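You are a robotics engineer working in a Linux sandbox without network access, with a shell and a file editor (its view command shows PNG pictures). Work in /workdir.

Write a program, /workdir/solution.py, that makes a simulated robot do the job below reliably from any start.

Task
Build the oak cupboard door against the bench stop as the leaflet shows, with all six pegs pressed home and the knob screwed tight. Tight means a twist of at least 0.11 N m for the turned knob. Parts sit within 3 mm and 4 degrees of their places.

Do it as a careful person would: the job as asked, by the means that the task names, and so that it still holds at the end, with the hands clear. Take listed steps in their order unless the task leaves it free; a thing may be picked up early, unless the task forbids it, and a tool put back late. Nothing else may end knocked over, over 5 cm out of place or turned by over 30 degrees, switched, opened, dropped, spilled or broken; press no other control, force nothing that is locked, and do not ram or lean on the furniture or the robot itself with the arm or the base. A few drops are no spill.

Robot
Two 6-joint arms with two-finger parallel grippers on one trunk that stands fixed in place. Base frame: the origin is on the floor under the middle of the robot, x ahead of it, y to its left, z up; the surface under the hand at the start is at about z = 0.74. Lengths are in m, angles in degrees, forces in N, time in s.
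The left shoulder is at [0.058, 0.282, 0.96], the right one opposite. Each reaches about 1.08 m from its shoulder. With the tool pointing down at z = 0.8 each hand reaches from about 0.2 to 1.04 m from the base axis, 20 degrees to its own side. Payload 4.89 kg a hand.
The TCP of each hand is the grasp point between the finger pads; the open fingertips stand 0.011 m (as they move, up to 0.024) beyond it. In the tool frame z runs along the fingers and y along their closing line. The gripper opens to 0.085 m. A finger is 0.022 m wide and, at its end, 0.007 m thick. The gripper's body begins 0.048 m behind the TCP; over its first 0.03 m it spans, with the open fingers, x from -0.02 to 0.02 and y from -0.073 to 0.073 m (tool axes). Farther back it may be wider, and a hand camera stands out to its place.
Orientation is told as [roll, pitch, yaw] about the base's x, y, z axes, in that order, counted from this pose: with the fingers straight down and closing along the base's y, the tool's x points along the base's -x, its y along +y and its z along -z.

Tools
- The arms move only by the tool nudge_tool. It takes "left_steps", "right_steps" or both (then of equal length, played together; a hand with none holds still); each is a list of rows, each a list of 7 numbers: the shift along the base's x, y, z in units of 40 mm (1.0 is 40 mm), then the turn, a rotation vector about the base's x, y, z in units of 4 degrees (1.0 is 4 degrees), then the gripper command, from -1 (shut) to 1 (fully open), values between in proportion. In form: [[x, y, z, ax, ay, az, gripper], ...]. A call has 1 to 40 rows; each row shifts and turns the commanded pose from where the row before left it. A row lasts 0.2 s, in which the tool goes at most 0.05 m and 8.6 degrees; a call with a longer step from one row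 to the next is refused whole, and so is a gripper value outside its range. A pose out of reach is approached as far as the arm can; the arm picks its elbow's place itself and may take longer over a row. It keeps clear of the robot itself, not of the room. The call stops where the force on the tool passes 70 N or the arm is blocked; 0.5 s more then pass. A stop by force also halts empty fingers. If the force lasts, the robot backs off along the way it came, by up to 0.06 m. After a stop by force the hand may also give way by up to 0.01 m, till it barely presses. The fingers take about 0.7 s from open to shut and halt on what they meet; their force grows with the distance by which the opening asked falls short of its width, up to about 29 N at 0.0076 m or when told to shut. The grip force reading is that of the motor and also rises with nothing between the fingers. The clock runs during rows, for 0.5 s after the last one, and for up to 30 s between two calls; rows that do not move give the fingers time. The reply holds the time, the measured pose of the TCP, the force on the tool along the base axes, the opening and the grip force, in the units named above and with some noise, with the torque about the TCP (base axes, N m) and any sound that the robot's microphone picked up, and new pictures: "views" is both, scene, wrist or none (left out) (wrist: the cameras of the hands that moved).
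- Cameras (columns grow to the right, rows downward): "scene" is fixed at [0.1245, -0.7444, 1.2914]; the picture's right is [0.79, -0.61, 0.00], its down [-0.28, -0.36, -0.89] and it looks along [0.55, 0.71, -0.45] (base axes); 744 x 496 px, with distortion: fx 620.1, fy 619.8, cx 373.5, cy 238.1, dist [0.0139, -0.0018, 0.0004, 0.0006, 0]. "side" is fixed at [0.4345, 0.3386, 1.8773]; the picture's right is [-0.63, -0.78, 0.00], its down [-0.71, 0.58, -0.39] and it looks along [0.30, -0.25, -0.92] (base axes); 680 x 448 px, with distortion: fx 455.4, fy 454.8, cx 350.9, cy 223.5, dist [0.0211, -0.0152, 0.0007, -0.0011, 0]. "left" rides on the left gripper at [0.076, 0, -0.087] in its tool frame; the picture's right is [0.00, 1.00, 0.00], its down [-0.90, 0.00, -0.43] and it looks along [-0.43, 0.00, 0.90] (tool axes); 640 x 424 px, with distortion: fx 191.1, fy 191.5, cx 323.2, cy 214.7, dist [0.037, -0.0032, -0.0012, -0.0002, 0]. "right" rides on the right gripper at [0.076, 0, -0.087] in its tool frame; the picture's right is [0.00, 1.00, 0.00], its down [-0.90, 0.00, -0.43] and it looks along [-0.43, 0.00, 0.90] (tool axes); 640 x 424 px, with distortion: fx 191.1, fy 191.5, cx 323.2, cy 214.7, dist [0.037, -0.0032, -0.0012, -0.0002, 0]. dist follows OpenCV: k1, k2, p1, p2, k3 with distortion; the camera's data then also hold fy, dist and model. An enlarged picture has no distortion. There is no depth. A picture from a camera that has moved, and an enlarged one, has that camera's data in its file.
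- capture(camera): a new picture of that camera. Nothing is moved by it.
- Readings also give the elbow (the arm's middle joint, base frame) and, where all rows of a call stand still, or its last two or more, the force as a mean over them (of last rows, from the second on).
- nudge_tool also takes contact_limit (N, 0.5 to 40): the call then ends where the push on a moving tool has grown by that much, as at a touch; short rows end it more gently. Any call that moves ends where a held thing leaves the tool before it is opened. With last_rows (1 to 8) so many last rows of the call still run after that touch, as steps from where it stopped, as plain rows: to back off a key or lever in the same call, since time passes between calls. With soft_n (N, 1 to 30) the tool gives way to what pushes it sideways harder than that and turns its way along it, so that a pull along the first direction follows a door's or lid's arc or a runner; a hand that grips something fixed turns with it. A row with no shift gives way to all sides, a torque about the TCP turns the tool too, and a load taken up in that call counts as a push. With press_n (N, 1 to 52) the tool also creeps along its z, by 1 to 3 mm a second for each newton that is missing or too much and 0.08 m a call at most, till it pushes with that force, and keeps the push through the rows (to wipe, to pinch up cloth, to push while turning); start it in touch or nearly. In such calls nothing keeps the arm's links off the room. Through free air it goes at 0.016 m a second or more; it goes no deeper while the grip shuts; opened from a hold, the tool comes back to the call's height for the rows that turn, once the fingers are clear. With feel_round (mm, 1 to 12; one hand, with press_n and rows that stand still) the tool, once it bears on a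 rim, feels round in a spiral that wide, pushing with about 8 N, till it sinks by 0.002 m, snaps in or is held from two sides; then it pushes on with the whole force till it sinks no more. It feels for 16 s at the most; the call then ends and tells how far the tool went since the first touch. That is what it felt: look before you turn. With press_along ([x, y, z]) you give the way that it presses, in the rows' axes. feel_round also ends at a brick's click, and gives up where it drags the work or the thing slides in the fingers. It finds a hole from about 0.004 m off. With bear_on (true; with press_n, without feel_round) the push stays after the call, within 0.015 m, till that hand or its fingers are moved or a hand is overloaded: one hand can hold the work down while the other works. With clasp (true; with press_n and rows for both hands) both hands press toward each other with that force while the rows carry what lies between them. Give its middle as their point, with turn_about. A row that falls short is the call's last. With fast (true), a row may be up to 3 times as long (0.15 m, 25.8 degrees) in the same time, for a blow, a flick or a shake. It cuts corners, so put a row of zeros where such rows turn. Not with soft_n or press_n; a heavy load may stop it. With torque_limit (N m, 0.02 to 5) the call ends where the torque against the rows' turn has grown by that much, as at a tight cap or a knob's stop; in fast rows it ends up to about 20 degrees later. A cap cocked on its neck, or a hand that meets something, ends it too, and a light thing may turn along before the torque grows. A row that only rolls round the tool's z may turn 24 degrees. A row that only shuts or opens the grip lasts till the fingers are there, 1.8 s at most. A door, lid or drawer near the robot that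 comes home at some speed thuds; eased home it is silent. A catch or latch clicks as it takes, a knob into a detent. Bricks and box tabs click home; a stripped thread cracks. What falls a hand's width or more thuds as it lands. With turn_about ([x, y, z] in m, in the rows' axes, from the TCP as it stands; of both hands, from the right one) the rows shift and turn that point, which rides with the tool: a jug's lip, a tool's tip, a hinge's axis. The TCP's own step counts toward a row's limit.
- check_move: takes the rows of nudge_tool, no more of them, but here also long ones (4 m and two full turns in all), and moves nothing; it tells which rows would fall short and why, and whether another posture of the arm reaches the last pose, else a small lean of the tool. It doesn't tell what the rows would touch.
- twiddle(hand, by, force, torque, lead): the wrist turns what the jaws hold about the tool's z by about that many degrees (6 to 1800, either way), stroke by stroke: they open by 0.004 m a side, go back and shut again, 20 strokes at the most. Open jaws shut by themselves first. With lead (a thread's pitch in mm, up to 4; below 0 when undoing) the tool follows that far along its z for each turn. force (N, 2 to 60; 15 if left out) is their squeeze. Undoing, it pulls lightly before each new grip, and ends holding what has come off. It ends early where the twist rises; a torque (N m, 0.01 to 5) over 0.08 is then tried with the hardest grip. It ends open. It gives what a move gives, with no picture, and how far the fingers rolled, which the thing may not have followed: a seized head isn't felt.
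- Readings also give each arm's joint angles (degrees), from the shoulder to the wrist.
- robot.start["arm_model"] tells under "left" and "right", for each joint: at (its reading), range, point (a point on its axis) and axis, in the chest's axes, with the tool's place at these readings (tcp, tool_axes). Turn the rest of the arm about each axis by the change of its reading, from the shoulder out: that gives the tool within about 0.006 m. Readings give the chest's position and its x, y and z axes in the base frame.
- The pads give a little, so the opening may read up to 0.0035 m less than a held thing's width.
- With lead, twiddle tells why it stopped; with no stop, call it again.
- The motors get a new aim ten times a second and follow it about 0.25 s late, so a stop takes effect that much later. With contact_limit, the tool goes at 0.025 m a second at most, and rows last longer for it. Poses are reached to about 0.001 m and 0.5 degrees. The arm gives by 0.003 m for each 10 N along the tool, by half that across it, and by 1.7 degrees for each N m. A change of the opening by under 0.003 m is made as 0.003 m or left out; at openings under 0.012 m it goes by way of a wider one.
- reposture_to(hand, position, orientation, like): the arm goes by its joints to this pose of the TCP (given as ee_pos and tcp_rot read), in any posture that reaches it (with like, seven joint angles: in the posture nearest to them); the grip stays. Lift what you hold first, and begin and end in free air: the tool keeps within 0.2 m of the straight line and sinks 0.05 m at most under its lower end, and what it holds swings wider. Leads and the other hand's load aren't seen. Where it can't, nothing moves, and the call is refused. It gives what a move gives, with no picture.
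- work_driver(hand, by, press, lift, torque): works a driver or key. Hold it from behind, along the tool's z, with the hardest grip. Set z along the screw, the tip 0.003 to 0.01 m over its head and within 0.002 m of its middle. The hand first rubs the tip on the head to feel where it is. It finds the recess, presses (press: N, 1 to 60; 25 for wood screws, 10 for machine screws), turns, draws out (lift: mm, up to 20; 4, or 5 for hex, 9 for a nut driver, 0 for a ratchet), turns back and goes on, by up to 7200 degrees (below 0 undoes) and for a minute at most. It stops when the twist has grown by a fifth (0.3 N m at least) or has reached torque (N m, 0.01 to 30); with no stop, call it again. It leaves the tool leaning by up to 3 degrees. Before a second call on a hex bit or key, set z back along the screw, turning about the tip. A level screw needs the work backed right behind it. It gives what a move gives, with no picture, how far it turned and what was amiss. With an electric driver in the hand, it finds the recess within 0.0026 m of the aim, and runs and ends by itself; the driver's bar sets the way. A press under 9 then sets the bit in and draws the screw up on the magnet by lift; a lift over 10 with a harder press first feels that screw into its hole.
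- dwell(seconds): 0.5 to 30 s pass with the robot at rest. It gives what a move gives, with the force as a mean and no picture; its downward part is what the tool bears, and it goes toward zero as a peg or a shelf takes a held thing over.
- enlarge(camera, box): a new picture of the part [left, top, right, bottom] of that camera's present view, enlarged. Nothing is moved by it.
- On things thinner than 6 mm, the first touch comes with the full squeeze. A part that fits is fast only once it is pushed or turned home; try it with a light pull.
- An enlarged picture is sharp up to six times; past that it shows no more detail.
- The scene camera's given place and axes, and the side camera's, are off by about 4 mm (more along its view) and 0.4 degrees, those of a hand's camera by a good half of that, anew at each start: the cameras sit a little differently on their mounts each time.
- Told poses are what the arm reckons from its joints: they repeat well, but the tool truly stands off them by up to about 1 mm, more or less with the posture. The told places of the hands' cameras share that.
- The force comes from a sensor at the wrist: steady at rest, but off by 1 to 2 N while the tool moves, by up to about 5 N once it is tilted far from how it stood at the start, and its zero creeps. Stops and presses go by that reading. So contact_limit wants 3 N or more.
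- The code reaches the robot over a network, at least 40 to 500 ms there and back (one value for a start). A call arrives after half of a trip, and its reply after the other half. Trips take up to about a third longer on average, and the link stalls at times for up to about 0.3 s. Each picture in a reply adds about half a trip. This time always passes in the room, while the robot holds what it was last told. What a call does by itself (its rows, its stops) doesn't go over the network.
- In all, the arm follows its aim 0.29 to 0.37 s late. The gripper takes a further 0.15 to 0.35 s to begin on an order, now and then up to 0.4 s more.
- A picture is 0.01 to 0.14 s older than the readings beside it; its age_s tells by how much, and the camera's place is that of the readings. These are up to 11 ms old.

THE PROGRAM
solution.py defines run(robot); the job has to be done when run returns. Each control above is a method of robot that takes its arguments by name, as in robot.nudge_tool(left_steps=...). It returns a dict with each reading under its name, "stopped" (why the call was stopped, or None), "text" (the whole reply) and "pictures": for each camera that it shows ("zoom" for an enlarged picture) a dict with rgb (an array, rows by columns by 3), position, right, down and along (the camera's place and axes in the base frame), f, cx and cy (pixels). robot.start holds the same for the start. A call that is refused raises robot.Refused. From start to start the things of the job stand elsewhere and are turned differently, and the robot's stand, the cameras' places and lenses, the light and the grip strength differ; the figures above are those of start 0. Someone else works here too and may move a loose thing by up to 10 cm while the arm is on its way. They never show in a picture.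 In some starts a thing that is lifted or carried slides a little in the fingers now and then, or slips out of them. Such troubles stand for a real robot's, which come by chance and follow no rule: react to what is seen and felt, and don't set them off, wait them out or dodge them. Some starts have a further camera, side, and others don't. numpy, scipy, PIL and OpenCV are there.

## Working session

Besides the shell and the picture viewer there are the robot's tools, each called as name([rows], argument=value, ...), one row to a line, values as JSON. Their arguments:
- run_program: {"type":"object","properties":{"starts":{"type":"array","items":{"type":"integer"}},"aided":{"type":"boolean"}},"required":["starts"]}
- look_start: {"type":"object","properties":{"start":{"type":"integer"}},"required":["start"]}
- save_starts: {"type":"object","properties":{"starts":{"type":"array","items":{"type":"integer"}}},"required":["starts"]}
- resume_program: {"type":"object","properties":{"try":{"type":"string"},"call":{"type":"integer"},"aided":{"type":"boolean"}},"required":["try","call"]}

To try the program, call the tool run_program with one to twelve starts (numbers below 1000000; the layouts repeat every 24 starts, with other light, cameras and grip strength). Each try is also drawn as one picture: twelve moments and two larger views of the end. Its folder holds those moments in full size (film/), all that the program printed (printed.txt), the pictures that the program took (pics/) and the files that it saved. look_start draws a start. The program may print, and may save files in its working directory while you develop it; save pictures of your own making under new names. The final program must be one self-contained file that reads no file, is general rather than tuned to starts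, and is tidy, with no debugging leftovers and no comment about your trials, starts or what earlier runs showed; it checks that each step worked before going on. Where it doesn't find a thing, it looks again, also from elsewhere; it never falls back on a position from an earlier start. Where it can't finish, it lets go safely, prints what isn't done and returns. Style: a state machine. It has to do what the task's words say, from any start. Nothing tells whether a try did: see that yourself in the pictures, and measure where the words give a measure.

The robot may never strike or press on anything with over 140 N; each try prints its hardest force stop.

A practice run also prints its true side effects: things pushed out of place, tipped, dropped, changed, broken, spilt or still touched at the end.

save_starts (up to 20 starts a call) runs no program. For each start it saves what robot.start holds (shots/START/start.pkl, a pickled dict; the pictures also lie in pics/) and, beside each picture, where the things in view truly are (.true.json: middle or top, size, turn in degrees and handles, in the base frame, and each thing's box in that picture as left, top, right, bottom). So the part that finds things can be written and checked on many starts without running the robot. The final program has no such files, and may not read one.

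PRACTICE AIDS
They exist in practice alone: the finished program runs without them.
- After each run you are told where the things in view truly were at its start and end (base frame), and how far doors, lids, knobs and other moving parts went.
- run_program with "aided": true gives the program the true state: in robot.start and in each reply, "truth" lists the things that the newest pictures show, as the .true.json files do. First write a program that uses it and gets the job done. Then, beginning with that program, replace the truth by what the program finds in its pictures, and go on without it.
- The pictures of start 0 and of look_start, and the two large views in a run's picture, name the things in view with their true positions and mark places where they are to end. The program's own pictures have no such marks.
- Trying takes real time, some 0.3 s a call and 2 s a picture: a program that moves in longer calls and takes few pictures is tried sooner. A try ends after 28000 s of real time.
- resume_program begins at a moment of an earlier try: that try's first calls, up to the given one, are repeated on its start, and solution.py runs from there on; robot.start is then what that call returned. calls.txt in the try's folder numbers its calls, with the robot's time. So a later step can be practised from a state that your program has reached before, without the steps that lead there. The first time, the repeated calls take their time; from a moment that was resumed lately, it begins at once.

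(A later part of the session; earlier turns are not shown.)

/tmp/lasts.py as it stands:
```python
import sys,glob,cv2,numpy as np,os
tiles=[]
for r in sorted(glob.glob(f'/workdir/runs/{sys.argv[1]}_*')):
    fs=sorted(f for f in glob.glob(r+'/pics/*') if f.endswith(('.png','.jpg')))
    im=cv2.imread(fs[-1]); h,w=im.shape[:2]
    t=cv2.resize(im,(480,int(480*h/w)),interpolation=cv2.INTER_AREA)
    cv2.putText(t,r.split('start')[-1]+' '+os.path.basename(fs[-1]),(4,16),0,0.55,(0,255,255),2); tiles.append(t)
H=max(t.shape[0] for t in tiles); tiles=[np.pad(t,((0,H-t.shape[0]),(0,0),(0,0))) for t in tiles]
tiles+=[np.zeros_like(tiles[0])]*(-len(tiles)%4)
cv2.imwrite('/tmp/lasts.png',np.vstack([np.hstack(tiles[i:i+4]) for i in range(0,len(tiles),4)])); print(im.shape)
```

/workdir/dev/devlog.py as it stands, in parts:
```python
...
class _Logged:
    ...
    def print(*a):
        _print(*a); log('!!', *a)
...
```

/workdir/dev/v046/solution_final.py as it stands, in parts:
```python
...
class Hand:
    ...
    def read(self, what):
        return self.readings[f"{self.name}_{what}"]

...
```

View /tmp/lasts.png

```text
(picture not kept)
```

run_program(starts=[500076,500077,500078,500079,500080,500081,500082,500083,500084,500085,500086,500087])

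```text
start 500076: the program ran to its end; ended at 1065 s after 459 calls; force stops 0; side effects: none; picture: runs/047_start500076/film.png
truly, at the start (base frame, m): closing stile middle [0.635, 0.09, 0.755], turned 93.0 degrees; end rail middle [0.662, 0.293, 0.75], turned -88.0 degrees; middle rail middle [0.779, -0.021, 0.75], turned 171.0 degrees; end rail middle [0.821, 0.489, 0.75], turned 110.0 degrees; tongued board middle [0.617, -0.224, 0.75], turned -71.0 degrees; tongued board middle [0.724, -0.546, 0.75], turned -124.0 degrees; tongued board middle [0.714, -0.236, 0.75], turned -101.0 degrees; tongued board middle [0.65, -0.374, 0.75], turned -87.0 degrees; tongued board middle [0.807, -0.217, 0.75], turned 82.0 degrees; tongued board middle [0.757, -0.402, 0.75], turned -98.0 degrees; joint peg middle [0.701, 0.382, 0.747], turned -105.0 degrees; joint peg middle [0.829, 0.29, 0.762], turned -90.0 degrees; joint peg middle [0.833, 0.175, 0.747], turned -109.0 degrees; joint peg middle [1.03, 0.372, 0.747], turned -40.0 degrees; joint peg middle [0.908, 0.34, 0.747], turned -89.0 degrees; joint peg middle [0.91, 0.189, 0.747], turned -106.0 degrees
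truly, at the end (base frame, m): closing stile middle [0.719, 0.001, 0.755], turned 90.0 degrees; end rail middle [0.8, 0.126, 0.75], turned -90.0 degrees; middle rail middle [0.8, 0.001, 0.75], turned -90.0 degrees; end rail middle [0.8, -0.124, 0.75], turned 90.0 degrees; tongued board middle [0.84, -0.062, 0.75], turned -90.0 degrees; tongued board middle [0.76, 0.064, 0.75], turned -90.0 degrees; tongued board middle [0.84, 0.063, 0.75], turned -90.0 degrees; tongued board middle [0.8, 0.063, 0.75], turned -90.0 degrees; tongued board middle [0.8, -0.062, 0.75], turned 90.0 degrees; tongued board middle [0.76, -0.062, 0.75], turned -90.0 degrees; joint peg middle [0.724, 0.001, 0.76], turned -110.0 degrees; joint peg middle [0.876, 0.125, 0.76], turned -89.0 degrees; joint peg middle [0.876, 0.0, 0.76], turned -131.0 degrees; joint peg middle [0.724, 0.126, 0.76], turned -82.0 degrees; joint peg middle [0.724, -0.124, 0.76], turned -130.0 degrees; joint peg middle [0.876, -0.125, 0.76], turned -160.0 degrees
the boards in their grooves: the board is not where it was
The door is built.

start 500077: the program ran to its end; ended at 1030 s after 466 calls; force stops 0; side effects: none; picture: runs/047_start500077/film.png
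truly, at the start (base frame, m): closing stile middle [0.647, -0.137, 0.755], turned -172.0 degrees; end rail middle [0.63, 0.02, 0.75], turned -24.0 degrees; middle rail middle [0.635, 0.165, 0.75], turned -90.0 degrees; end rail middle [0.623, 0.29, 0.75], turned -1.0 degrees; tongued board middle [0.57, -0.266, 0.75], turned 164.0 degrees; tongued board middle [0.567, -0.419, 0.75], turned -126.0 degrees; tongued board middle [0.665, -0.288, 0.75], turned -89.0 degrees; tongued board middle [0.68, -0.465, 0.75], turned -102.0 degrees; tongued board middle [0.746, -0.253, 0.75], turned -121.0 degrees; tongued board middle [0.777, -0.504, 0.75], turned -118.0 degrees; joint peg middle [0.687, 0.318, 0.747], turned -13.0 degrees; joint peg middle [0.731, 0.265, 0.747], turned -90.0 degrees; joint peg middle [0.716, 0.05, 0.747], turned 109.0 degrees; joint peg middle [0.827, 0.297, 0.762], turned -84.0 degrees; joint peg middle [0.831, 0.252, 0.762], turned -84.0 degrees; joint peg middle [0.821, 0.179, 0.747], turned -105.0 degrees
truly, at the end (base frame, m): closing stile middle [0.669, -0.049, 0.755], turned 90.0 degrees; end rail middle [0.75, 0.075, 0.75], turned -90.0 degrees; middle rail middle [0.75, -0.05, 0.75], turned -90.0 degrees; end rail middle [0.75, -0.175, 0.75], turned 90.0 degrees; tongued board middle [0.789, -0.113, 0.75], turned 90.0 degrees; tongued board middle [0.75, 0.013, 0.75], turned -90.0 degrees; tongued board middle [0.79, 0.012, 0.75], turned -90.0 degrees; tongued board middle [0.709, -0.112, 0.75], turned -90.0 degrees; tongued board middle [0.749, -0.112, 0.75], turned -90.0 degrees; tongued board middle [0.71, 0.013, 0.75], turned -90.0 degrees; joint peg middle [0.674, -0.049, 0.76], turned 39.0 degrees; joint peg middle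 [0.674, 0.076, 0.76], turned -80.0 degrees; joint peg middle [0.826, -0.176, 0.76], turned 82.0 degrees; joint peg middle [0.826, 0.074, 0.76], turned -85.0 degrees; joint peg middle [0.826, -0.051, 0.76], turned -84.0 degrees; joint peg middle [0.674, -0.174, 0.76], turned -46.0 degrees
the rails in the hinge stile: the rail is not where it was
The door is built.

start 500078: the program ran to its end; ended at 1105 s after 467 calls; force stops 0; side effects: none; picture: runs/047_start500078/film.png
truly, at the start (base frame, m): closing stile middle [0.661, -0.017, 0.755], turned 103.0 degrees; end rail middle [0.662, 0.24, 0.75], turned -81.0 degrees; middle rail middle [0.685, 0.165, 0.75], turned -90.0 degrees; end rail middle [0.704, 0.363, 0.75], turned 121.0 degrees; tongued board middle [0.636, -0.26, 0.75], turned -91.0 degrees; tongued board middle [0.589, -0.437, 0.75], turned 97.0 degrees; tongued board middle [0.735, -0.341, 0.75], turned 87.0 degrees; tongued board middle [0.676, -0.507, 0.75], turned 106.0 degrees; tongued board middle [0.772, -0.214, 0.75], turned -83.0 degrees; tongued board middle [0.925, -0.486, 0.75], turned 168.0 degrees; joint peg middle [0.845, 0.36, 0.747], turned 117.0 degrees; joint peg middle [0.79, 0.228, 0.747], turned -107.0 degrees; joint peg middle [0.782, 0.094, 0.747], turned 90.0 degrees; joint peg middle [0.98, 0.354, 0.747], turned -111.0 degrees; joint peg middle [1.044, 0.253, 0.747], turned 162.0 degrees; joint peg middle [0.983, 0.106, 0.747], turned -48.0 degrees
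truly, at the end (base frame, m): closing stile middle [0.719, -0.048, 0.755], turned 90.0 degrees; end rail middle [0.8, 0.076, 0.75], turned -90.0 degrees; middle rail middle [0.8, -0.049, 0.75], turned -90.0 degrees; end rail middle [0.8, -0.174, 0.75], turned 90.0 degrees; tongued board middle [0.839, -0.112, 0.75], turned -90.0 degrees; tongued board middle [0.8, 0.014, 0.75], turned 90.0 degrees; tongued board middle [0.799, -0.111, 0.75], turned 90.0 degrees; tongued board middle [0.759, -0.111, 0.75], turned 90.0 degrees; tongued board middle [0.84, 0.013, 0.75], turned -90.0 degrees; tongued board middle [0.76, 0.014, 0.75], turned 89.0 degrees; joint peg middle [0.724, -0.048, 0.76], turned 134.0 degrees; joint peg middle [0.724, 0.077, 0.76], turned -117.0 degrees; joint peg middle [0.876, -0.05, 0.76], turned 121.0 degrees; joint peg middle [0.876, 0.075, 0.76], turned -157.0 degrees; joint peg middle [0.724, -0.173, 0.76], turned 161.0 degrees; joint peg middle [0.876, -0.175, 0.76], turned -179.0 degrees
The door is built.

start 500079: the program ran to its end; ended at 1171 s after 554 calls; force stops 0; side effects: none; picture: runs/047_start500079/film.png
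truly, at the start (base frame, m): closing stile middle [0.656, 0.108, 0.755], turned 137.0 degrees; end rail middle [0.619, 0.334, 0.75], turned -94.0 degrees; middle rail middle [0.635, 0.265, 0.75], turned -90.0 degrees; end rail middle [0.783, 0.543, 0.75], turned 130.0 degrees; tongued board middle [0.532, -0.112, 0.75], turned -82.0 degrees; tongued board middle [0.577, -0.273, 0.75], turned 8.0 degrees; tongued board middle [0.618, -0.134, 0.75], turned -100.0 degrees; tongued board middle [0.678, -0.256, 0.75], turned -102.0 degrees; tongued board middle [0.729, -0.125, 0.75], turned -28.0 degrees; tongued board middle [0.88, -0.252, 0.75], turned -104.0 degrees; joint peg middle [0.681, 0.437, 0.747], turned 10.0 degrees; joint peg middle [0.743, 0.365, 0.747], turned 84.0 degrees; joint peg middle [0.787, 0.311, 0.762], turned -90.0 degrees; joint peg middle [1.008, 0.377, 0.747], turned 87.0 degrees; joint peg middle [0.9, 0.351, 0.747], turned 146.0 degrees; joint peg middle [0.815, 0.248, 0.747], turned 39.0 degrees
truly, at the end (base frame, m): closing stile middle [0.669, 0.049, 0.755], turned 90.0 degrees; end rail middle [0.75, 0.174, 0.75], turned -90.0 degrees; middle rail middle [0.75, 0.049, 0.75], turned -90.0 degrees; end rail middle [0.75, -0.076, 0.75], turned 90.0 degrees; tongued board middle [0.79, 0.111, 0.75], turned -90.0 degrees; tongued board middle [0.751, -0.014, 0.75], turned -90.0 degrees; tongued board middle [0.791, -0.014, 0.75], turned -90.0 degrees; tongued board middle [0.711, -0.014, 0.75], turned -90.0 degrees; tongued board middle [0.75, 0.111, 0.75], turned -90.0 degrees; tongued board middle [0.71, 0.111, 0.75], turned -90.0 degrees; joint peg middle [0.826, 0.174, 0.76], turned 61.0 degrees; joint peg middle [0.826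, -0.076, 0.76], turned 81.0 degrees; joint peg middle [0.826, 0.049, 0.76], turned -56.0 degrees; joint peg middle [0.674, 0.174, 0.76], turned 83.0 degrees; joint peg middle [0.674, 0.049, 0.76], turned 131.0 degrees; joint peg middle [0.674, -0.076, 0.76], turned 23.0 degrees
the rails in the hinge stile: stopped in row 6 (left hand): the held thing left the tool; the commanded pose is now the measured one
the pegs in the hinge stile: stopped in row 8 (left hand): the held thing left the tool; the commanded pose is now the measured one
the boards in their grooves: stopped in row 8 (left hand): the held thing left the tool; the commanded pose is now the measured one
The door is built.

start 500080: the program ran to its end; ended at 1017 s after 475 calls; force stops 0; side effects: none; picture: runs/047_start500080/film.png
truly, at the start (base frame, m): closing stile middle [0.614, -0.033, 0.755], turned 64.0 degrees; end rail middle [0.592, 0.29, 0.75], turned -82.0 degrees; middle rail middle [0.62, 0.154, 0.75], turned -96.0 degrees; end rail middle [0.634, 0.498, 0.75], turned -128.0 degrees; tongued board middle [0.522, -0.241, 0.75], turned 25.0 degrees; tongued board middle [0.532, -0.423, 0.75], turned -67.0 degrees; tongued board middle [0.609, -0.269, 0.75], turned -91.0 degrees; tongued board middle [0.63, -0.44, 0.75], turned -98.0 degrees; tongued board middle [0.741, -0.225, 0.75], turned -168.0 degrees; tongued board middle [0.865, -0.407, 0.75], turned 19.0 degrees; joint peg middle [0.823, 0.373, 0.747], turned -74.0 degrees; joint peg middle [0.729, 0.29, 0.762], turned -90.0 degrees; joint peg middle [0.804, 0.186, 0.747], turned -27.0 degrees; joint peg middle [0.778, 0.419, 0.747], turned 100.0 degrees; joint peg middle [0.908, 0.268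, 0.747], turned -72.0 degrees; joint peg middle [0.957, 0.234, 0.747], turned -96.0 degrees
truly, at the end (base frame, m): closing stile middle [0.619, 0.001, 0.755], turned 90.0 degrees; end rail middle [0.7, 0.126, 0.75], turned -90.0 degrees; middle rail middle [0.7, 0.001, 0.75], turned -90.0 degrees; end rail middle [0.7, -0.124, 0.75], turned 90.0 degrees; tongued board middle [0.739, -0.062, 0.75], turned -90.0 degrees; tongued board middle [0.659, -0.061, 0.75], turned -90.0 degrees; tongued board middle [0.699, -0.062, 0.75], turned -90.0 degrees; tongued board middle [0.7, 0.063, 0.75], turned -90.0 degrees; tongued board middle [0.74, 0.063, 0.75], turned 90.0 degrees; tongued board middle [0.66, 0.064, 0.75], turned -90.0 degrees; joint peg middle [0.624, 0.001, 0.76], turned -80.0 degrees; joint peg middle [0.776, 0.001, 0.76], turned -90.0 degrees; joint peg middle [0.624, -0.124, 0.76], turned -117.0 degrees; joint peg middle [0.776, -0.124, 0.76], turned 97.0 degrees; joint peg middle [0.776, 0.126, 0.76], turned -88.0 degrees; joint peg middle [0.624, 0.126, 0.76], turned -65.0 degrees
the boards in their grooves: stopped in row 9 (right hand): the held thing left the tool; the commanded pose is now the measured one
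the boards in their grooves: stopped in row 6 (right hand): the held thing left the tool; the commanded pose is now the measured one
The door is built.

start 500081: the program ran to its end; ended at 1273 s after 561 calls; force stops 0; side effects: none; picture: runs/047_start500081/film.png
truly, at the start (base frame, m): closing stile middle [0.709, 0.089, 0.755], turned 104.0 degrees; end rail middle [0.789, 0.566, 0.75], turned 65.0 degrees; middle rail middle [0.618, 0.332, 0.75], turned -112.0 degrees; end rail middle [0.633, 0.517, 0.75], turned 174.0 degrees; tongued board middle [0.593, -0.1, 0.75], turned -108.0 degrees; tongued board middle [0.537, -0.218, 0.75], turned -89.0 degrees; tongued board middle [0.681, -0.122, 0.75], turned -82.0 degrees; tongued board middle [0.634, -0.301, 0.75], turned -101.0 degrees; tongued board middle [0.837, -0.175, 0.75], turned -90.0 degrees; tongued board middle [0.749, -0.293, 0.75], turned -66.0 degrees; joint peg middle [0.885, 0.38, 0.747], turned 6.0 degrees; joint peg middle [0.744, 0.35, 0.747], turned -86.0 degrees; joint peg middle [0.764, 0.274, 0.747], turned -66.0 degrees; joint peg middle [0.972, 0.398, 0.747], turned -140.0 degrees; joint peg middle [0.896, 0.434, 0.747], turned 146.0 degrees; joint peg middle [0.946, 0.34, 0.747], turned 122.0 degrees
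truly, at the end (base frame, m): closing stile middle [0.669, 0.099, 0.755], turned 90.0 degrees; end rail middle [0.75, -0.026, 0.75], turned 90.0 degrees; middle rail middle [0.75, 0.099, 0.75], turned -90.0 degrees; end rail middle [0.75, 0.224, 0.75], turned -90.0 degrees; tongued board middle [0.79, 0.162, 0.75], turned -90.0 degrees; tongued board middle [0.75, 0.161, 0.75], turned -90.0 degrees; tongued board middle [0.79, 0.036, 0.75], turned -90.0 degrees; tongued board middle [0.71, 0.036, 0.75], turned -90.0 degrees; tongued board middle [0.75, 0.036, 0.75], turned -90.0 degrees; tongued board middle [0.71, 0.161, 0.75], turned -90.0 degrees; joint peg middle [0.826, -0.026, 0.76], turned 59.0 degrees; joint peg middle [0.674, 0.224, 0.76], turned -70.0 degrees; joint peg middle [0.826, 0.099, 0.76], turned -106.0 degrees; joint peg middle [0.674, 0.099, 0.76], turned -125.0 degrees; joint peg middle [0.674, -0.026, 0.76], turned 147.0 degrees; joint peg middle [0.826, 0.224, 0.76], turned 162.0 degrees
the rails in the hinge stile: stopped in row 6 (left hand): the held thing left the tool; the commanded pose is now the measured one
the boards in their grooves: stopped in row 6 (left hand): the held thing left the tool; the commanded pose is now the measured one
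the boards in their grooves: stopped in row 7 (right hand): the held thing left the tool; the commanded pose is now the measured one
The door is built.

start 500082: the program ran to its end; ended at 1139 s after 496 calls; force stops 0; side effects: none; picture: runs/047_start500082/film.png
truly, at the start (base frame, m): closing stile middle [0.702, 0.143, 0.755], turned -157.0 degrees; end rail middle [1.04, 0.417, 0.75], turned -169.0 degrees; middle rail middle [0.713, 0.286, 0.75], turned -83.0 degrees; end rail middle [0.754, 0.532, 0.75], turned -79.0 degrees; tongued board middle [0.626, -0.091, 0.75], turned 55.0 degrees; tongued board middle [0.595, -0.314, 0.75], turned 99.0 degrees; tongued board middle [0.826, -0.229, 0.75], turned -4.0 degrees; tongued board middle [0.698, -0.336, 0.75], turned 84.0 degrees; tongued board middle [0.748, -0.029, 0.75], turned -89.0 degrees; tongued board middle [0.914, -0.345, 0.75], turned 33.0 degrees; joint peg middle [0.838, 0.404, 0.762], turned -92.0 degrees; joint peg middle [0.743, 0.387, 0.747], turned 72.0 degrees; joint peg middle [0.936, 0.167, 0.747], turned -114.0 degrees; joint peg middle [0.88, 0.402, 0.762], turned -92.0 degrees; joint peg middle [0.878, 0.357, 0.762], turned -92.0 degrees; joint peg middle [0.859, 0.253, 0.747], turned -163.0 degrees
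truly, at the end (base frame, m): closing stile middle [0.719, 0.052, 0.755], turned 90.0 degrees; end rail middle [0.8, -0.074, 0.75], turned 90.0 degrees; middle rail middle [0.8, 0.051, 0.75], turned -90.0 degrees; end rail middle [0.8, 0.176, 0.75], turned -90.0 degrees; tongued board middle [0.84, 0.113, 0.75], turned 90.0 degrees; tongued board middle [0.759, -0.011, 0.75], turned 90.0 degrees; tongued board middle [0.799, -0.011, 0.75], turned -90.0 degrees; tongued board middle [0.8, 0.114, 0.75], turned 90.0 degrees; tongued board middle [0.839, -0.011, 0.75], turned -90.0 degrees; tongued board middle [0.76, 0.114, 0.75], turned -90.0 degrees; joint peg middle [0.876, 0.176, 0.76], turned -92.0 degrees; joint peg middle [0.876, -0.074, 0.76], turned 99.0 degrees; joint peg middle [0.724, 0.177, 0.76], turned -59.0 degrees; joint peg middle [0.724, 0.052, 0.76], turned -93.0 degrees; joint peg middle [0.876, 0.051, 0.76], turned -92.0 degrees; joint peg middle [0.724, -0.073, 0.76], turned 161.0 degrees
the rails in the hinge stile: the rail was pushed aside and has to be looked for
the boards in their grooves: the board is not where it was
The door is built.

start 500083: the program ran to its end; ended at 1217 s after 532 calls; force stops 0; side effects: none; picture: runs/047_start500083/film.png
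truly, at the start (base frame, m): closing stile middle [0.554, -0.11, 0.755], turned 94.0 degrees; end rail middle [0.63, 0.223, 0.75], turned 53.0 degrees; middle rail middle [0.604, 0.087, 0.75], turned -83.0 degrees; end rail middle [0.66, -0.118, 0.75], turned 158.0 degrees; tongued board middle [0.583, -0.32, 0.75], turned -86.0 degrees; tongued board middle [0.576, -0.443, 0.75], turned 27.0 degrees; tongued board middle [0.652, -0.274, 0.75], turned -92.0 degrees; tongued board middle [0.675, -0.528, 0.75], turned -82.0 degrees; tongued board middle [0.823, -0.34, 0.75], turned 175.0 degrees; tongued board middle [0.827, -0.495, 0.75], turned -65.0 degrees; joint peg middle [0.845, 0.327, 0.747], turned -129.0 degrees; joint peg middle [0.747, 0.196, 0.747], turned 87.0 degrees; joint peg middle [0.779, 0.09, 0.747], turned -86.0 degrees; joint peg middle [0.941, 0.272, 0.747], turned 167.0 degrees; joint peg middle [0.935, 0.188, 0.747], turned -101.0 degrees; joint peg middle [0.862, 0.115, 0.747], turned -14.0 degrees
truly, at the end (base frame, m): closing stile middle [0.669, -0.099, 0.755], turned 90.0 degrees; end rail middle [0.75, -0.224, 0.75], turned 90.0 degrees; middle rail middle [0.75, -0.099, 0.75], turned -90.0 degrees; end rail middle [0.75, 0.026, 0.75], turned -90.0 degrees; tongued board middle [0.79, -0.161, 0.75], turned -90.0 degrees; tongued board middle [0.75, -0.036, 0.75], turned -90.0 degrees; tongued board middle [0.79, -0.036, 0.75], turned -90.0 degrees; tongued board middle [0.71, -0.161, 0.75], turned -90.0 degrees; tongued board middle [0.75, -0.161, 0.75], turned 90.0 degrees; tongued board middle [0.71, -0.036, 0.75], turned -90.0 degrees; joint peg middle [0.674, -0.099, 0.76], turned -115.0 degrees; joint peg middle [0.826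, 0.026, 0.76], turned 82.0 degrees; joint peg middle [0.826, -0.099, 0.76], turned -136.0 degrees; joint peg middle [0.826, -0.224, 0.76], turned -162.0 degrees; joint peg middle [0.674, 0.026, 0.76], turned -82.0 degrees; joint peg middle [0.674, -0.224, 0.76], turned 70.0 degrees
the rails in the hinge stile: the rail is not where it was
The door is built.

start 500084: the program ran to its end; ended at 1318 s after 476 calls; force stops 0; side effects: none; picture: runs/047_start500084/film.png
truly, at the start (base frame, m): closing stile middle [0.576, 0.005, 0.755], turned 67.0 degrees; end rail middle [0.632, 0.225, 0.75], turned -91.0 degrees; middle rail middle [0.731, -0.028, 0.75], turned -166.0 degrees; end rail middle [0.631, 0.366, 0.75], turned 136.0 degrees; tongued board middle [0.603, -0.216, 0.75], turned -85.0 degrees; tongued board middle [0.576, -0.351, 0.75], turned -173.0 degrees; tongued board middle [0.665, -0.29, 0.75], turned -89.0 degrees; tongued board middle [0.64, -0.473, 0.75], turned -76.0 degrees; tongued board middle [0.736, -0.196, 0.75], turned 72.0 degrees; tongued board middle [0.745, -0.408, 0.75], turned -106.0 degrees; joint peg middle [0.831, 0.349, 0.747], turned 98.0 degrees; joint peg middle [0.749, 0.265, 0.747], turned 97.0 degrees; joint peg middle [0.755, 0.128, 0.747], turned -86.0 degrees; joint peg middle [0.925, 0.225, 0.747], turned -91.0 degrees; joint peg middle [0.821, 0.24, 0.762], turned -90.0 degrees; joint peg middle [0.861, 0.233, 0.747], turned 85.0 degrees
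truly, at the end (base frame, m): closing stile middle [0.669, -0.049, 0.755], turned 90.0 degrees; end rail middle [0.75, 0.075, 0.75], turned -90.0 degrees; middle rail middle [0.75, -0.05, 0.75], turned 90.0 degrees; end rail middle [0.75, -0.175, 0.75], turned 90.0 degrees; tongued board middle [0.79, -0.112, 0.75], turned -90.0 degrees; tongued board middle [0.75, 0.013, 0.75], turned 90.0 degrees; tongued board middle [0.79, 0.013, 0.75], turned -90.0 degrees; tongued board middle [0.71, 0.013, 0.75], turned -90.0 degrees; tongued board middle [0.75, -0.112, 0.75], turned 90.0 degrees; tongued board middle [0.71, -0.112, 0.75], turned -90.0 degrees; joint peg middle [0.674, -0.049, 0.76], turned 102.0 degrees; joint peg middle [0.674, -0.174, 0.76], turned 62.0 degrees; joint peg middle [0.826, -0.175, 0.76], turned 119.0 degrees; joint peg middle [0.826, 0.075, 0.76], turned -120.0 degrees; joint peg middle [0.826, -0.05, 0.76], turned -91.0 degrees; joint peg middle [0.674, 0.076, 0.76], turned 85.0 degrees
the rails in the hinge stile: the board is not where it was
The door is built.

start 500085: the program ran to its end; ended at 1061 s after 447 calls; force stops 0; side effects: none; picture: runs/047_start500085/film.png
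truly, at the start (base frame, m): closing stile middle [0.561, 0.007, 0.755], turned 100.0 degrees; end rail middle [0.646, 0.252, 0.75], turned -89.0 degrees; middle rail middle [0.691, 0.015, 0.75], turned 4.0 degrees; end rail middle [0.758, 0.417, 0.75], turned -138.0 degrees; tongued board middle [0.573, -0.307, 0.75], turned 53.0 degrees; tongued board middle [0.565, -0.42, 0.75], turned 5.0 degrees; tongued board middle [0.675, -0.192, 0.75], turned -74.0 degrees; tongued board middle [0.667, -0.462, 0.75], turned -70.0 degrees; tongued board middle [0.88, -0.324, 0.75], turned -102.0 degrees; tongued board middle [0.882, -0.461, 0.75], turned -68.0 degrees; joint peg middle [0.774, 0.277, 0.762], turned -87.0 degrees; joint peg middle [0.662, 0.174, 0.747], turned -64.0 degrees; joint peg middle [0.754, 0.127, 0.747], turned 135.0 degrees; joint peg middle [0.656, 0.314, 0.747], turned -174.0 degrees; joint peg middle [0.895, 0.106, 0.747], turned -107.0 degrees; joint peg middle [0.89, 0.055, 0.747], turned -172.0 degrees
truly, at the end (base frame, m): closing stile middle [0.669, -0.048, 0.755], turned 90.0 degrees; end rail middle [0.75, 0.076, 0.75], turned -90.0 degrees; middle rail middle [0.75, -0.049, 0.75], turned -90.0 degrees; end rail middle [0.75, -0.174, 0.75], turned 90.0 degrees; tongued board middle [0.789, -0.111, 0.75], turned 90.0 degrees; tongued board middle [0.75, 0.014, 0.75], turned -90.0 degrees; tongued board middle [0.79, 0.014, 0.75], turned -90.0 degrees; tongued board middle [0.709, -0.111, 0.75], turned -90.0 degrees; tongued board middle [0.749, -0.111, 0.75], turned -90.0 degrees; tongued board middle [0.71, 0.014, 0.75], turned -90.0 degrees; joint peg middle [0.826, -0.049, 0.76], turned -87.0 degrees; joint peg middle [0.826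, -0.174, 0.76], turned 180.0 degrees; joint peg middle [0.674, -0.048, 0.76], turned 122.0 degrees; joint peg middle [0.826, 0.076, 0.76], turned -180.0 degrees; joint peg middle [0.674, 0.077, 0.76], turned -100.0 degrees; joint peg middle [0.674, -0.173, 0.76], turned 175.0 degrees
The door is built.

start 500086: the program ran to its end; ended at 1090 s after 499 calls; force stops 0; side effects: none; picture: runs/047_start500086/film.png
truly, at the start (base frame, m): closing stile middle [0.445, -0.063, 0.755], turned 86.0 degrees; end rail middle [0.538, 0.216, 0.75], turned -109.0 degrees; middle rail middle [0.538, -0.052, 0.75], turned 12.0 degrees; end rail middle [0.649, 0.368, 0.75], turned 96.0 degrees; tongued board middle [0.585, -0.213, 0.75], turned -90.0 degrees; tongued board middle [0.456, -0.431, 0.75], turned 175.0 degrees; tongued board middle [0.513, -0.314, 0.75], turned -68.0 degrees; tongued board middle [0.588, -0.474, 0.75], turned -73.0 degrees; tongued board middle [0.642, -0.331, 0.75], turned -71.0 degrees; tongued board middle [0.823, -0.453, 0.75], turned -69.0 degrees; joint peg middle [0.679, 0.235, 0.762], turned -90.0 degrees; joint peg middle [0.679, 0.19, 0.762], turned -90.0 degrees; joint peg middle [0.666, -0.004, 0.747], turned 9.0 degrees; joint peg middle [0.833, 0.293, 0.747], turned 10.0 degrees; joint peg middle [0.831, 0.2, 0.747], turned 35.0 degrees; joint peg middle [0.665, 0.044, 0.747], turned -107.0 degrees
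truly, at the end (base frame, m): closing stile middle [0.569, -0.099, 0.755], turned 90.0 degrees; end rail middle [0.65, 0.026, 0.75], turned -90.0 degrees; middle rail middle [0.65, -0.099, 0.75], turned 90.0 degrees; end rail middle [0.65, -0.224, 0.75], turned 90.0 degrees; tongued board middle [0.65, -0.037, 0.75], turned -90.0 degrees; tongued board middle [0.649, -0.162, 0.75], turned 90.0 degrees; tongued board middle [0.689, -0.162, 0.75], turned -90.0 degrees; tongued board middle [0.609, -0.161, 0.75], turned -90.0 degrees; tongued board middle [0.69, -0.037, 0.75], turned -90.0 degrees; tongued board middle [0.61, -0.037, 0.75], turned -90.0 degrees; joint peg middle [0.726, 0.025, 0.76], turned -90.0 degrees; joint peg middle [0.726, -0.1, 0.76], turned -91.0 degrees; joint peg middle [0.726, -0.225, 0.76], turned 89.0 degrees; joint peg middle [0.574, -0.224, 0.76], turned 21.0 degrees; joint peg middle [0.574, 0.026, 0.76], turned 40.0 degrees; joint peg middle [0.574, -0.099, 0.76], turned -124.0 degrees
the rails in the hinge stile: the peg is not where it was
the rails in the hinge stile: the rail is not where it was
The door is built.

start 500087: the program ran to its end; ended at 1172 s after 533 calls; force stops 0; side effects: none; picture: runs/047_start500087/film.png
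truly, at the start (base frame, m): closing stile middle [0.623, 0.008, 0.755], turned 91.0 degrees; end rail middle [0.803, 0.529, 0.75], turned -118.0 degrees; middle rail middle [0.738, 0.128, 0.75], turned 177.0 degrees; end rail middle [0.589, 0.28, 0.75], turned 167.0 degrees; tongued board middle [0.616, -0.221, 0.75], turned -28.0 degrees; tongued board middle [0.614, -0.339, 0.75], turned -43.0 degrees; tongued board middle [0.706, -0.108, 0.75], turned -75.0 degrees; tongued board middle [0.727, -0.298, 0.75], turned -99.0 degrees; tongued board middle [0.804, -0.155, 0.75], turned 148.0 degrees; tongued board middle [0.885, -0.367, 0.75], turned -134.0 degrees; joint peg middle [0.7, 0.296, 0.747], turned -133.0 degrees; joint peg middle [0.829, 0.34, 0.762], turned -90.0 degrees; joint peg middle [0.812, 0.195, 0.747], turned 108.0 degrees; joint peg middle [1.009, 0.329, 0.747], turned -81.0 degrees; joint peg middle [0.871, 0.34, 0.762], turned -90.0 degrees; joint peg middle [0.93, 0.276, 0.747], turned -17.0 degrees
truly, at the end (base frame, m): closing stile middle [0.719, 0.048, 0.755], turned 90.0 degrees; end rail middle [0.8, -0.076, 0.75], turned 90.0 degrees; middle rail middle [0.8, 0.048, 0.75], turned -90.0 degrees; end rail middle [0.8, 0.173, 0.75], turned -90.0 degrees; tongued board middle [0.84, -0.014, 0.75], turned -90.0 degrees; tongued board middle [0.76, -0.014, 0.75], turned -90.0 degrees; tongued board middle [0.8, -0.014, 0.75], turned -90.0 degrees; tongued board middle [0.8, 0.111, 0.75], turned -90.0 degrees; tongued board middle [0.84, 0.111, 0.75], turned 90.0 degrees; tongued board middle [0.76, 0.111, 0.75], turned -90.0 degrees; joint peg middle [0.724, 0.048, 0.76], turned -149.0 degrees; joint peg middle [0.876, 0.049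, 0.76], turned -90.0 degrees; joint peg middle [0.876, -0.076, 0.76], turned 81.0 degrees; joint peg middle [0.724, -0.077, 0.76], turned -138.0 degrees; joint peg middle [0.876, 0.174, 0.76], turned -89.0 degrees; joint peg middle [0.724, 0.173, 0.76], turned 40.0 degrees
the rails in the hinge stile: the board is not where it was
the rails in the hinge stile: stopped in row 10 (left hand): the held thing left the tool; the commanded pose is now the measured one
the rails in the hinge stile: the rail is not home
The door is built.
```

```bash
cd /workdir; md5sum solution.py runs/046_start500064/solution.py runs/047_start500087/solution.py; echo "drops:"; grep -c "left the tool" runs/04[67]_*/printed.txt | grep -v ":0"; echo "other messages:"; cat runs/04[67]_*/printed.txt | grep -v "left the tool" | sed 's/^[^:]*: //' | sort | uniq -c | sort -rn; grep -nE "open\(|pickle|np\.load|imread|imwrite|truth|500[0-9]{3}|log\(['\"]" solution.py | head; python3 /tmp/lasts.py 047; python3 - <<'EOF'
import cv2
im=cv2.imread('/tmp/lasts.png'); cv2.imwrite('/tmp/lasts.png',cv2.resize(im,None,fx=.7,fy=.7,interpolation=cv2.INTER_AREA))
EOF
```

```text
de4438c4cb754e16703f667300184a33  solution.py
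de4438c4cb754e16703f667300184a33  runs/046_start500064/solution.py
de4438c4cb754e16703f667300184a33  runs/047_start500087/solution.py
drops:
runs/046_start500064/printed.txt:1
runs/046_start500066/printed.txt:2
runs/047_start500079/printed.txt:3
runs/047_start500080/printed.txt:2
runs/047_start500081/printed.txt:3
runs/047_start500087/printed.txt:1
other messages:
     24 The door is built.
      8 the board is not where it was
      4 the rail is not where it was
      3 the rail is not home
      1 the rail was pushed aside and has to be looked for
      1 the peg is not where it was
      1 the left camera could not be calibrated
      1 the knob has slid in the fingers
(422, 640, 3)
```

View /tmp/lasts.png

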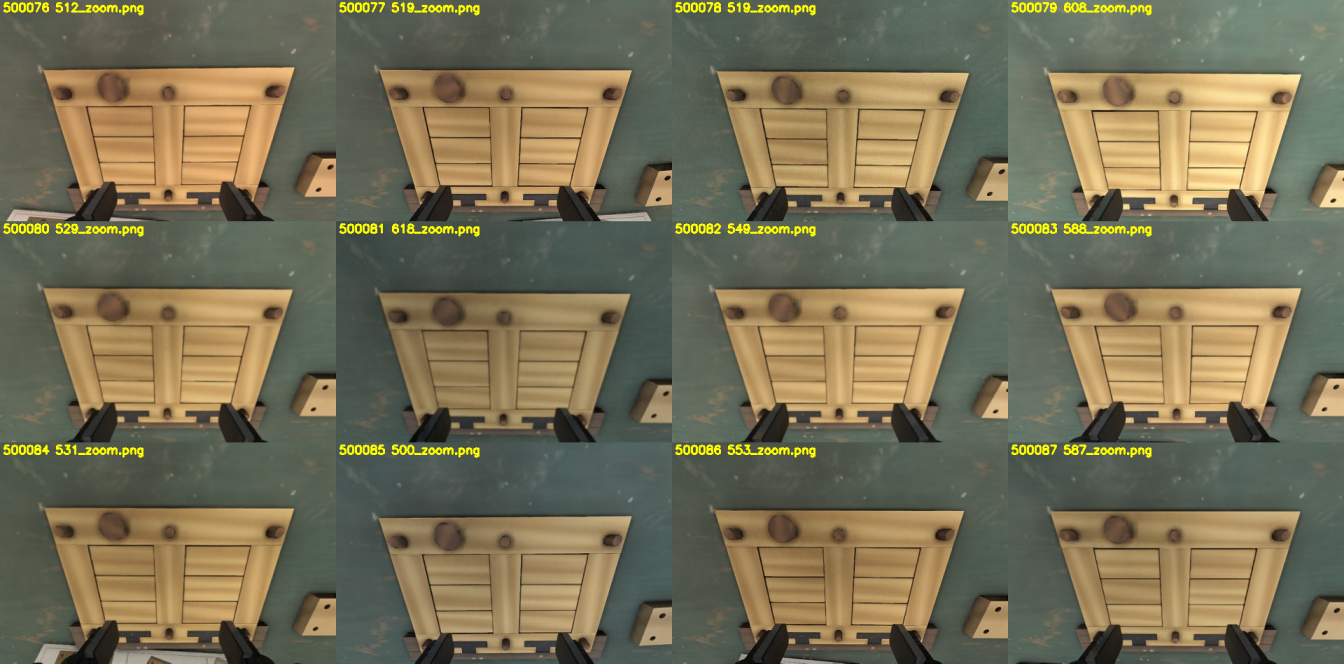

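```bash
cd /workdir && md5sum solution.py dev/v046/solution_final.py && python3 -c "import ast;ast.parse(open('solution.py').read());print('parses')" && grep -nE "open\(|pickle|truth|imwrite|np\.load|np\.save" solution.py | head
```

```text
de4438c4cb754e16703f667300184a33  solution.py
de4438c4cb754e16703f667300184a33  dev/v046/solution_final.py
parses
```

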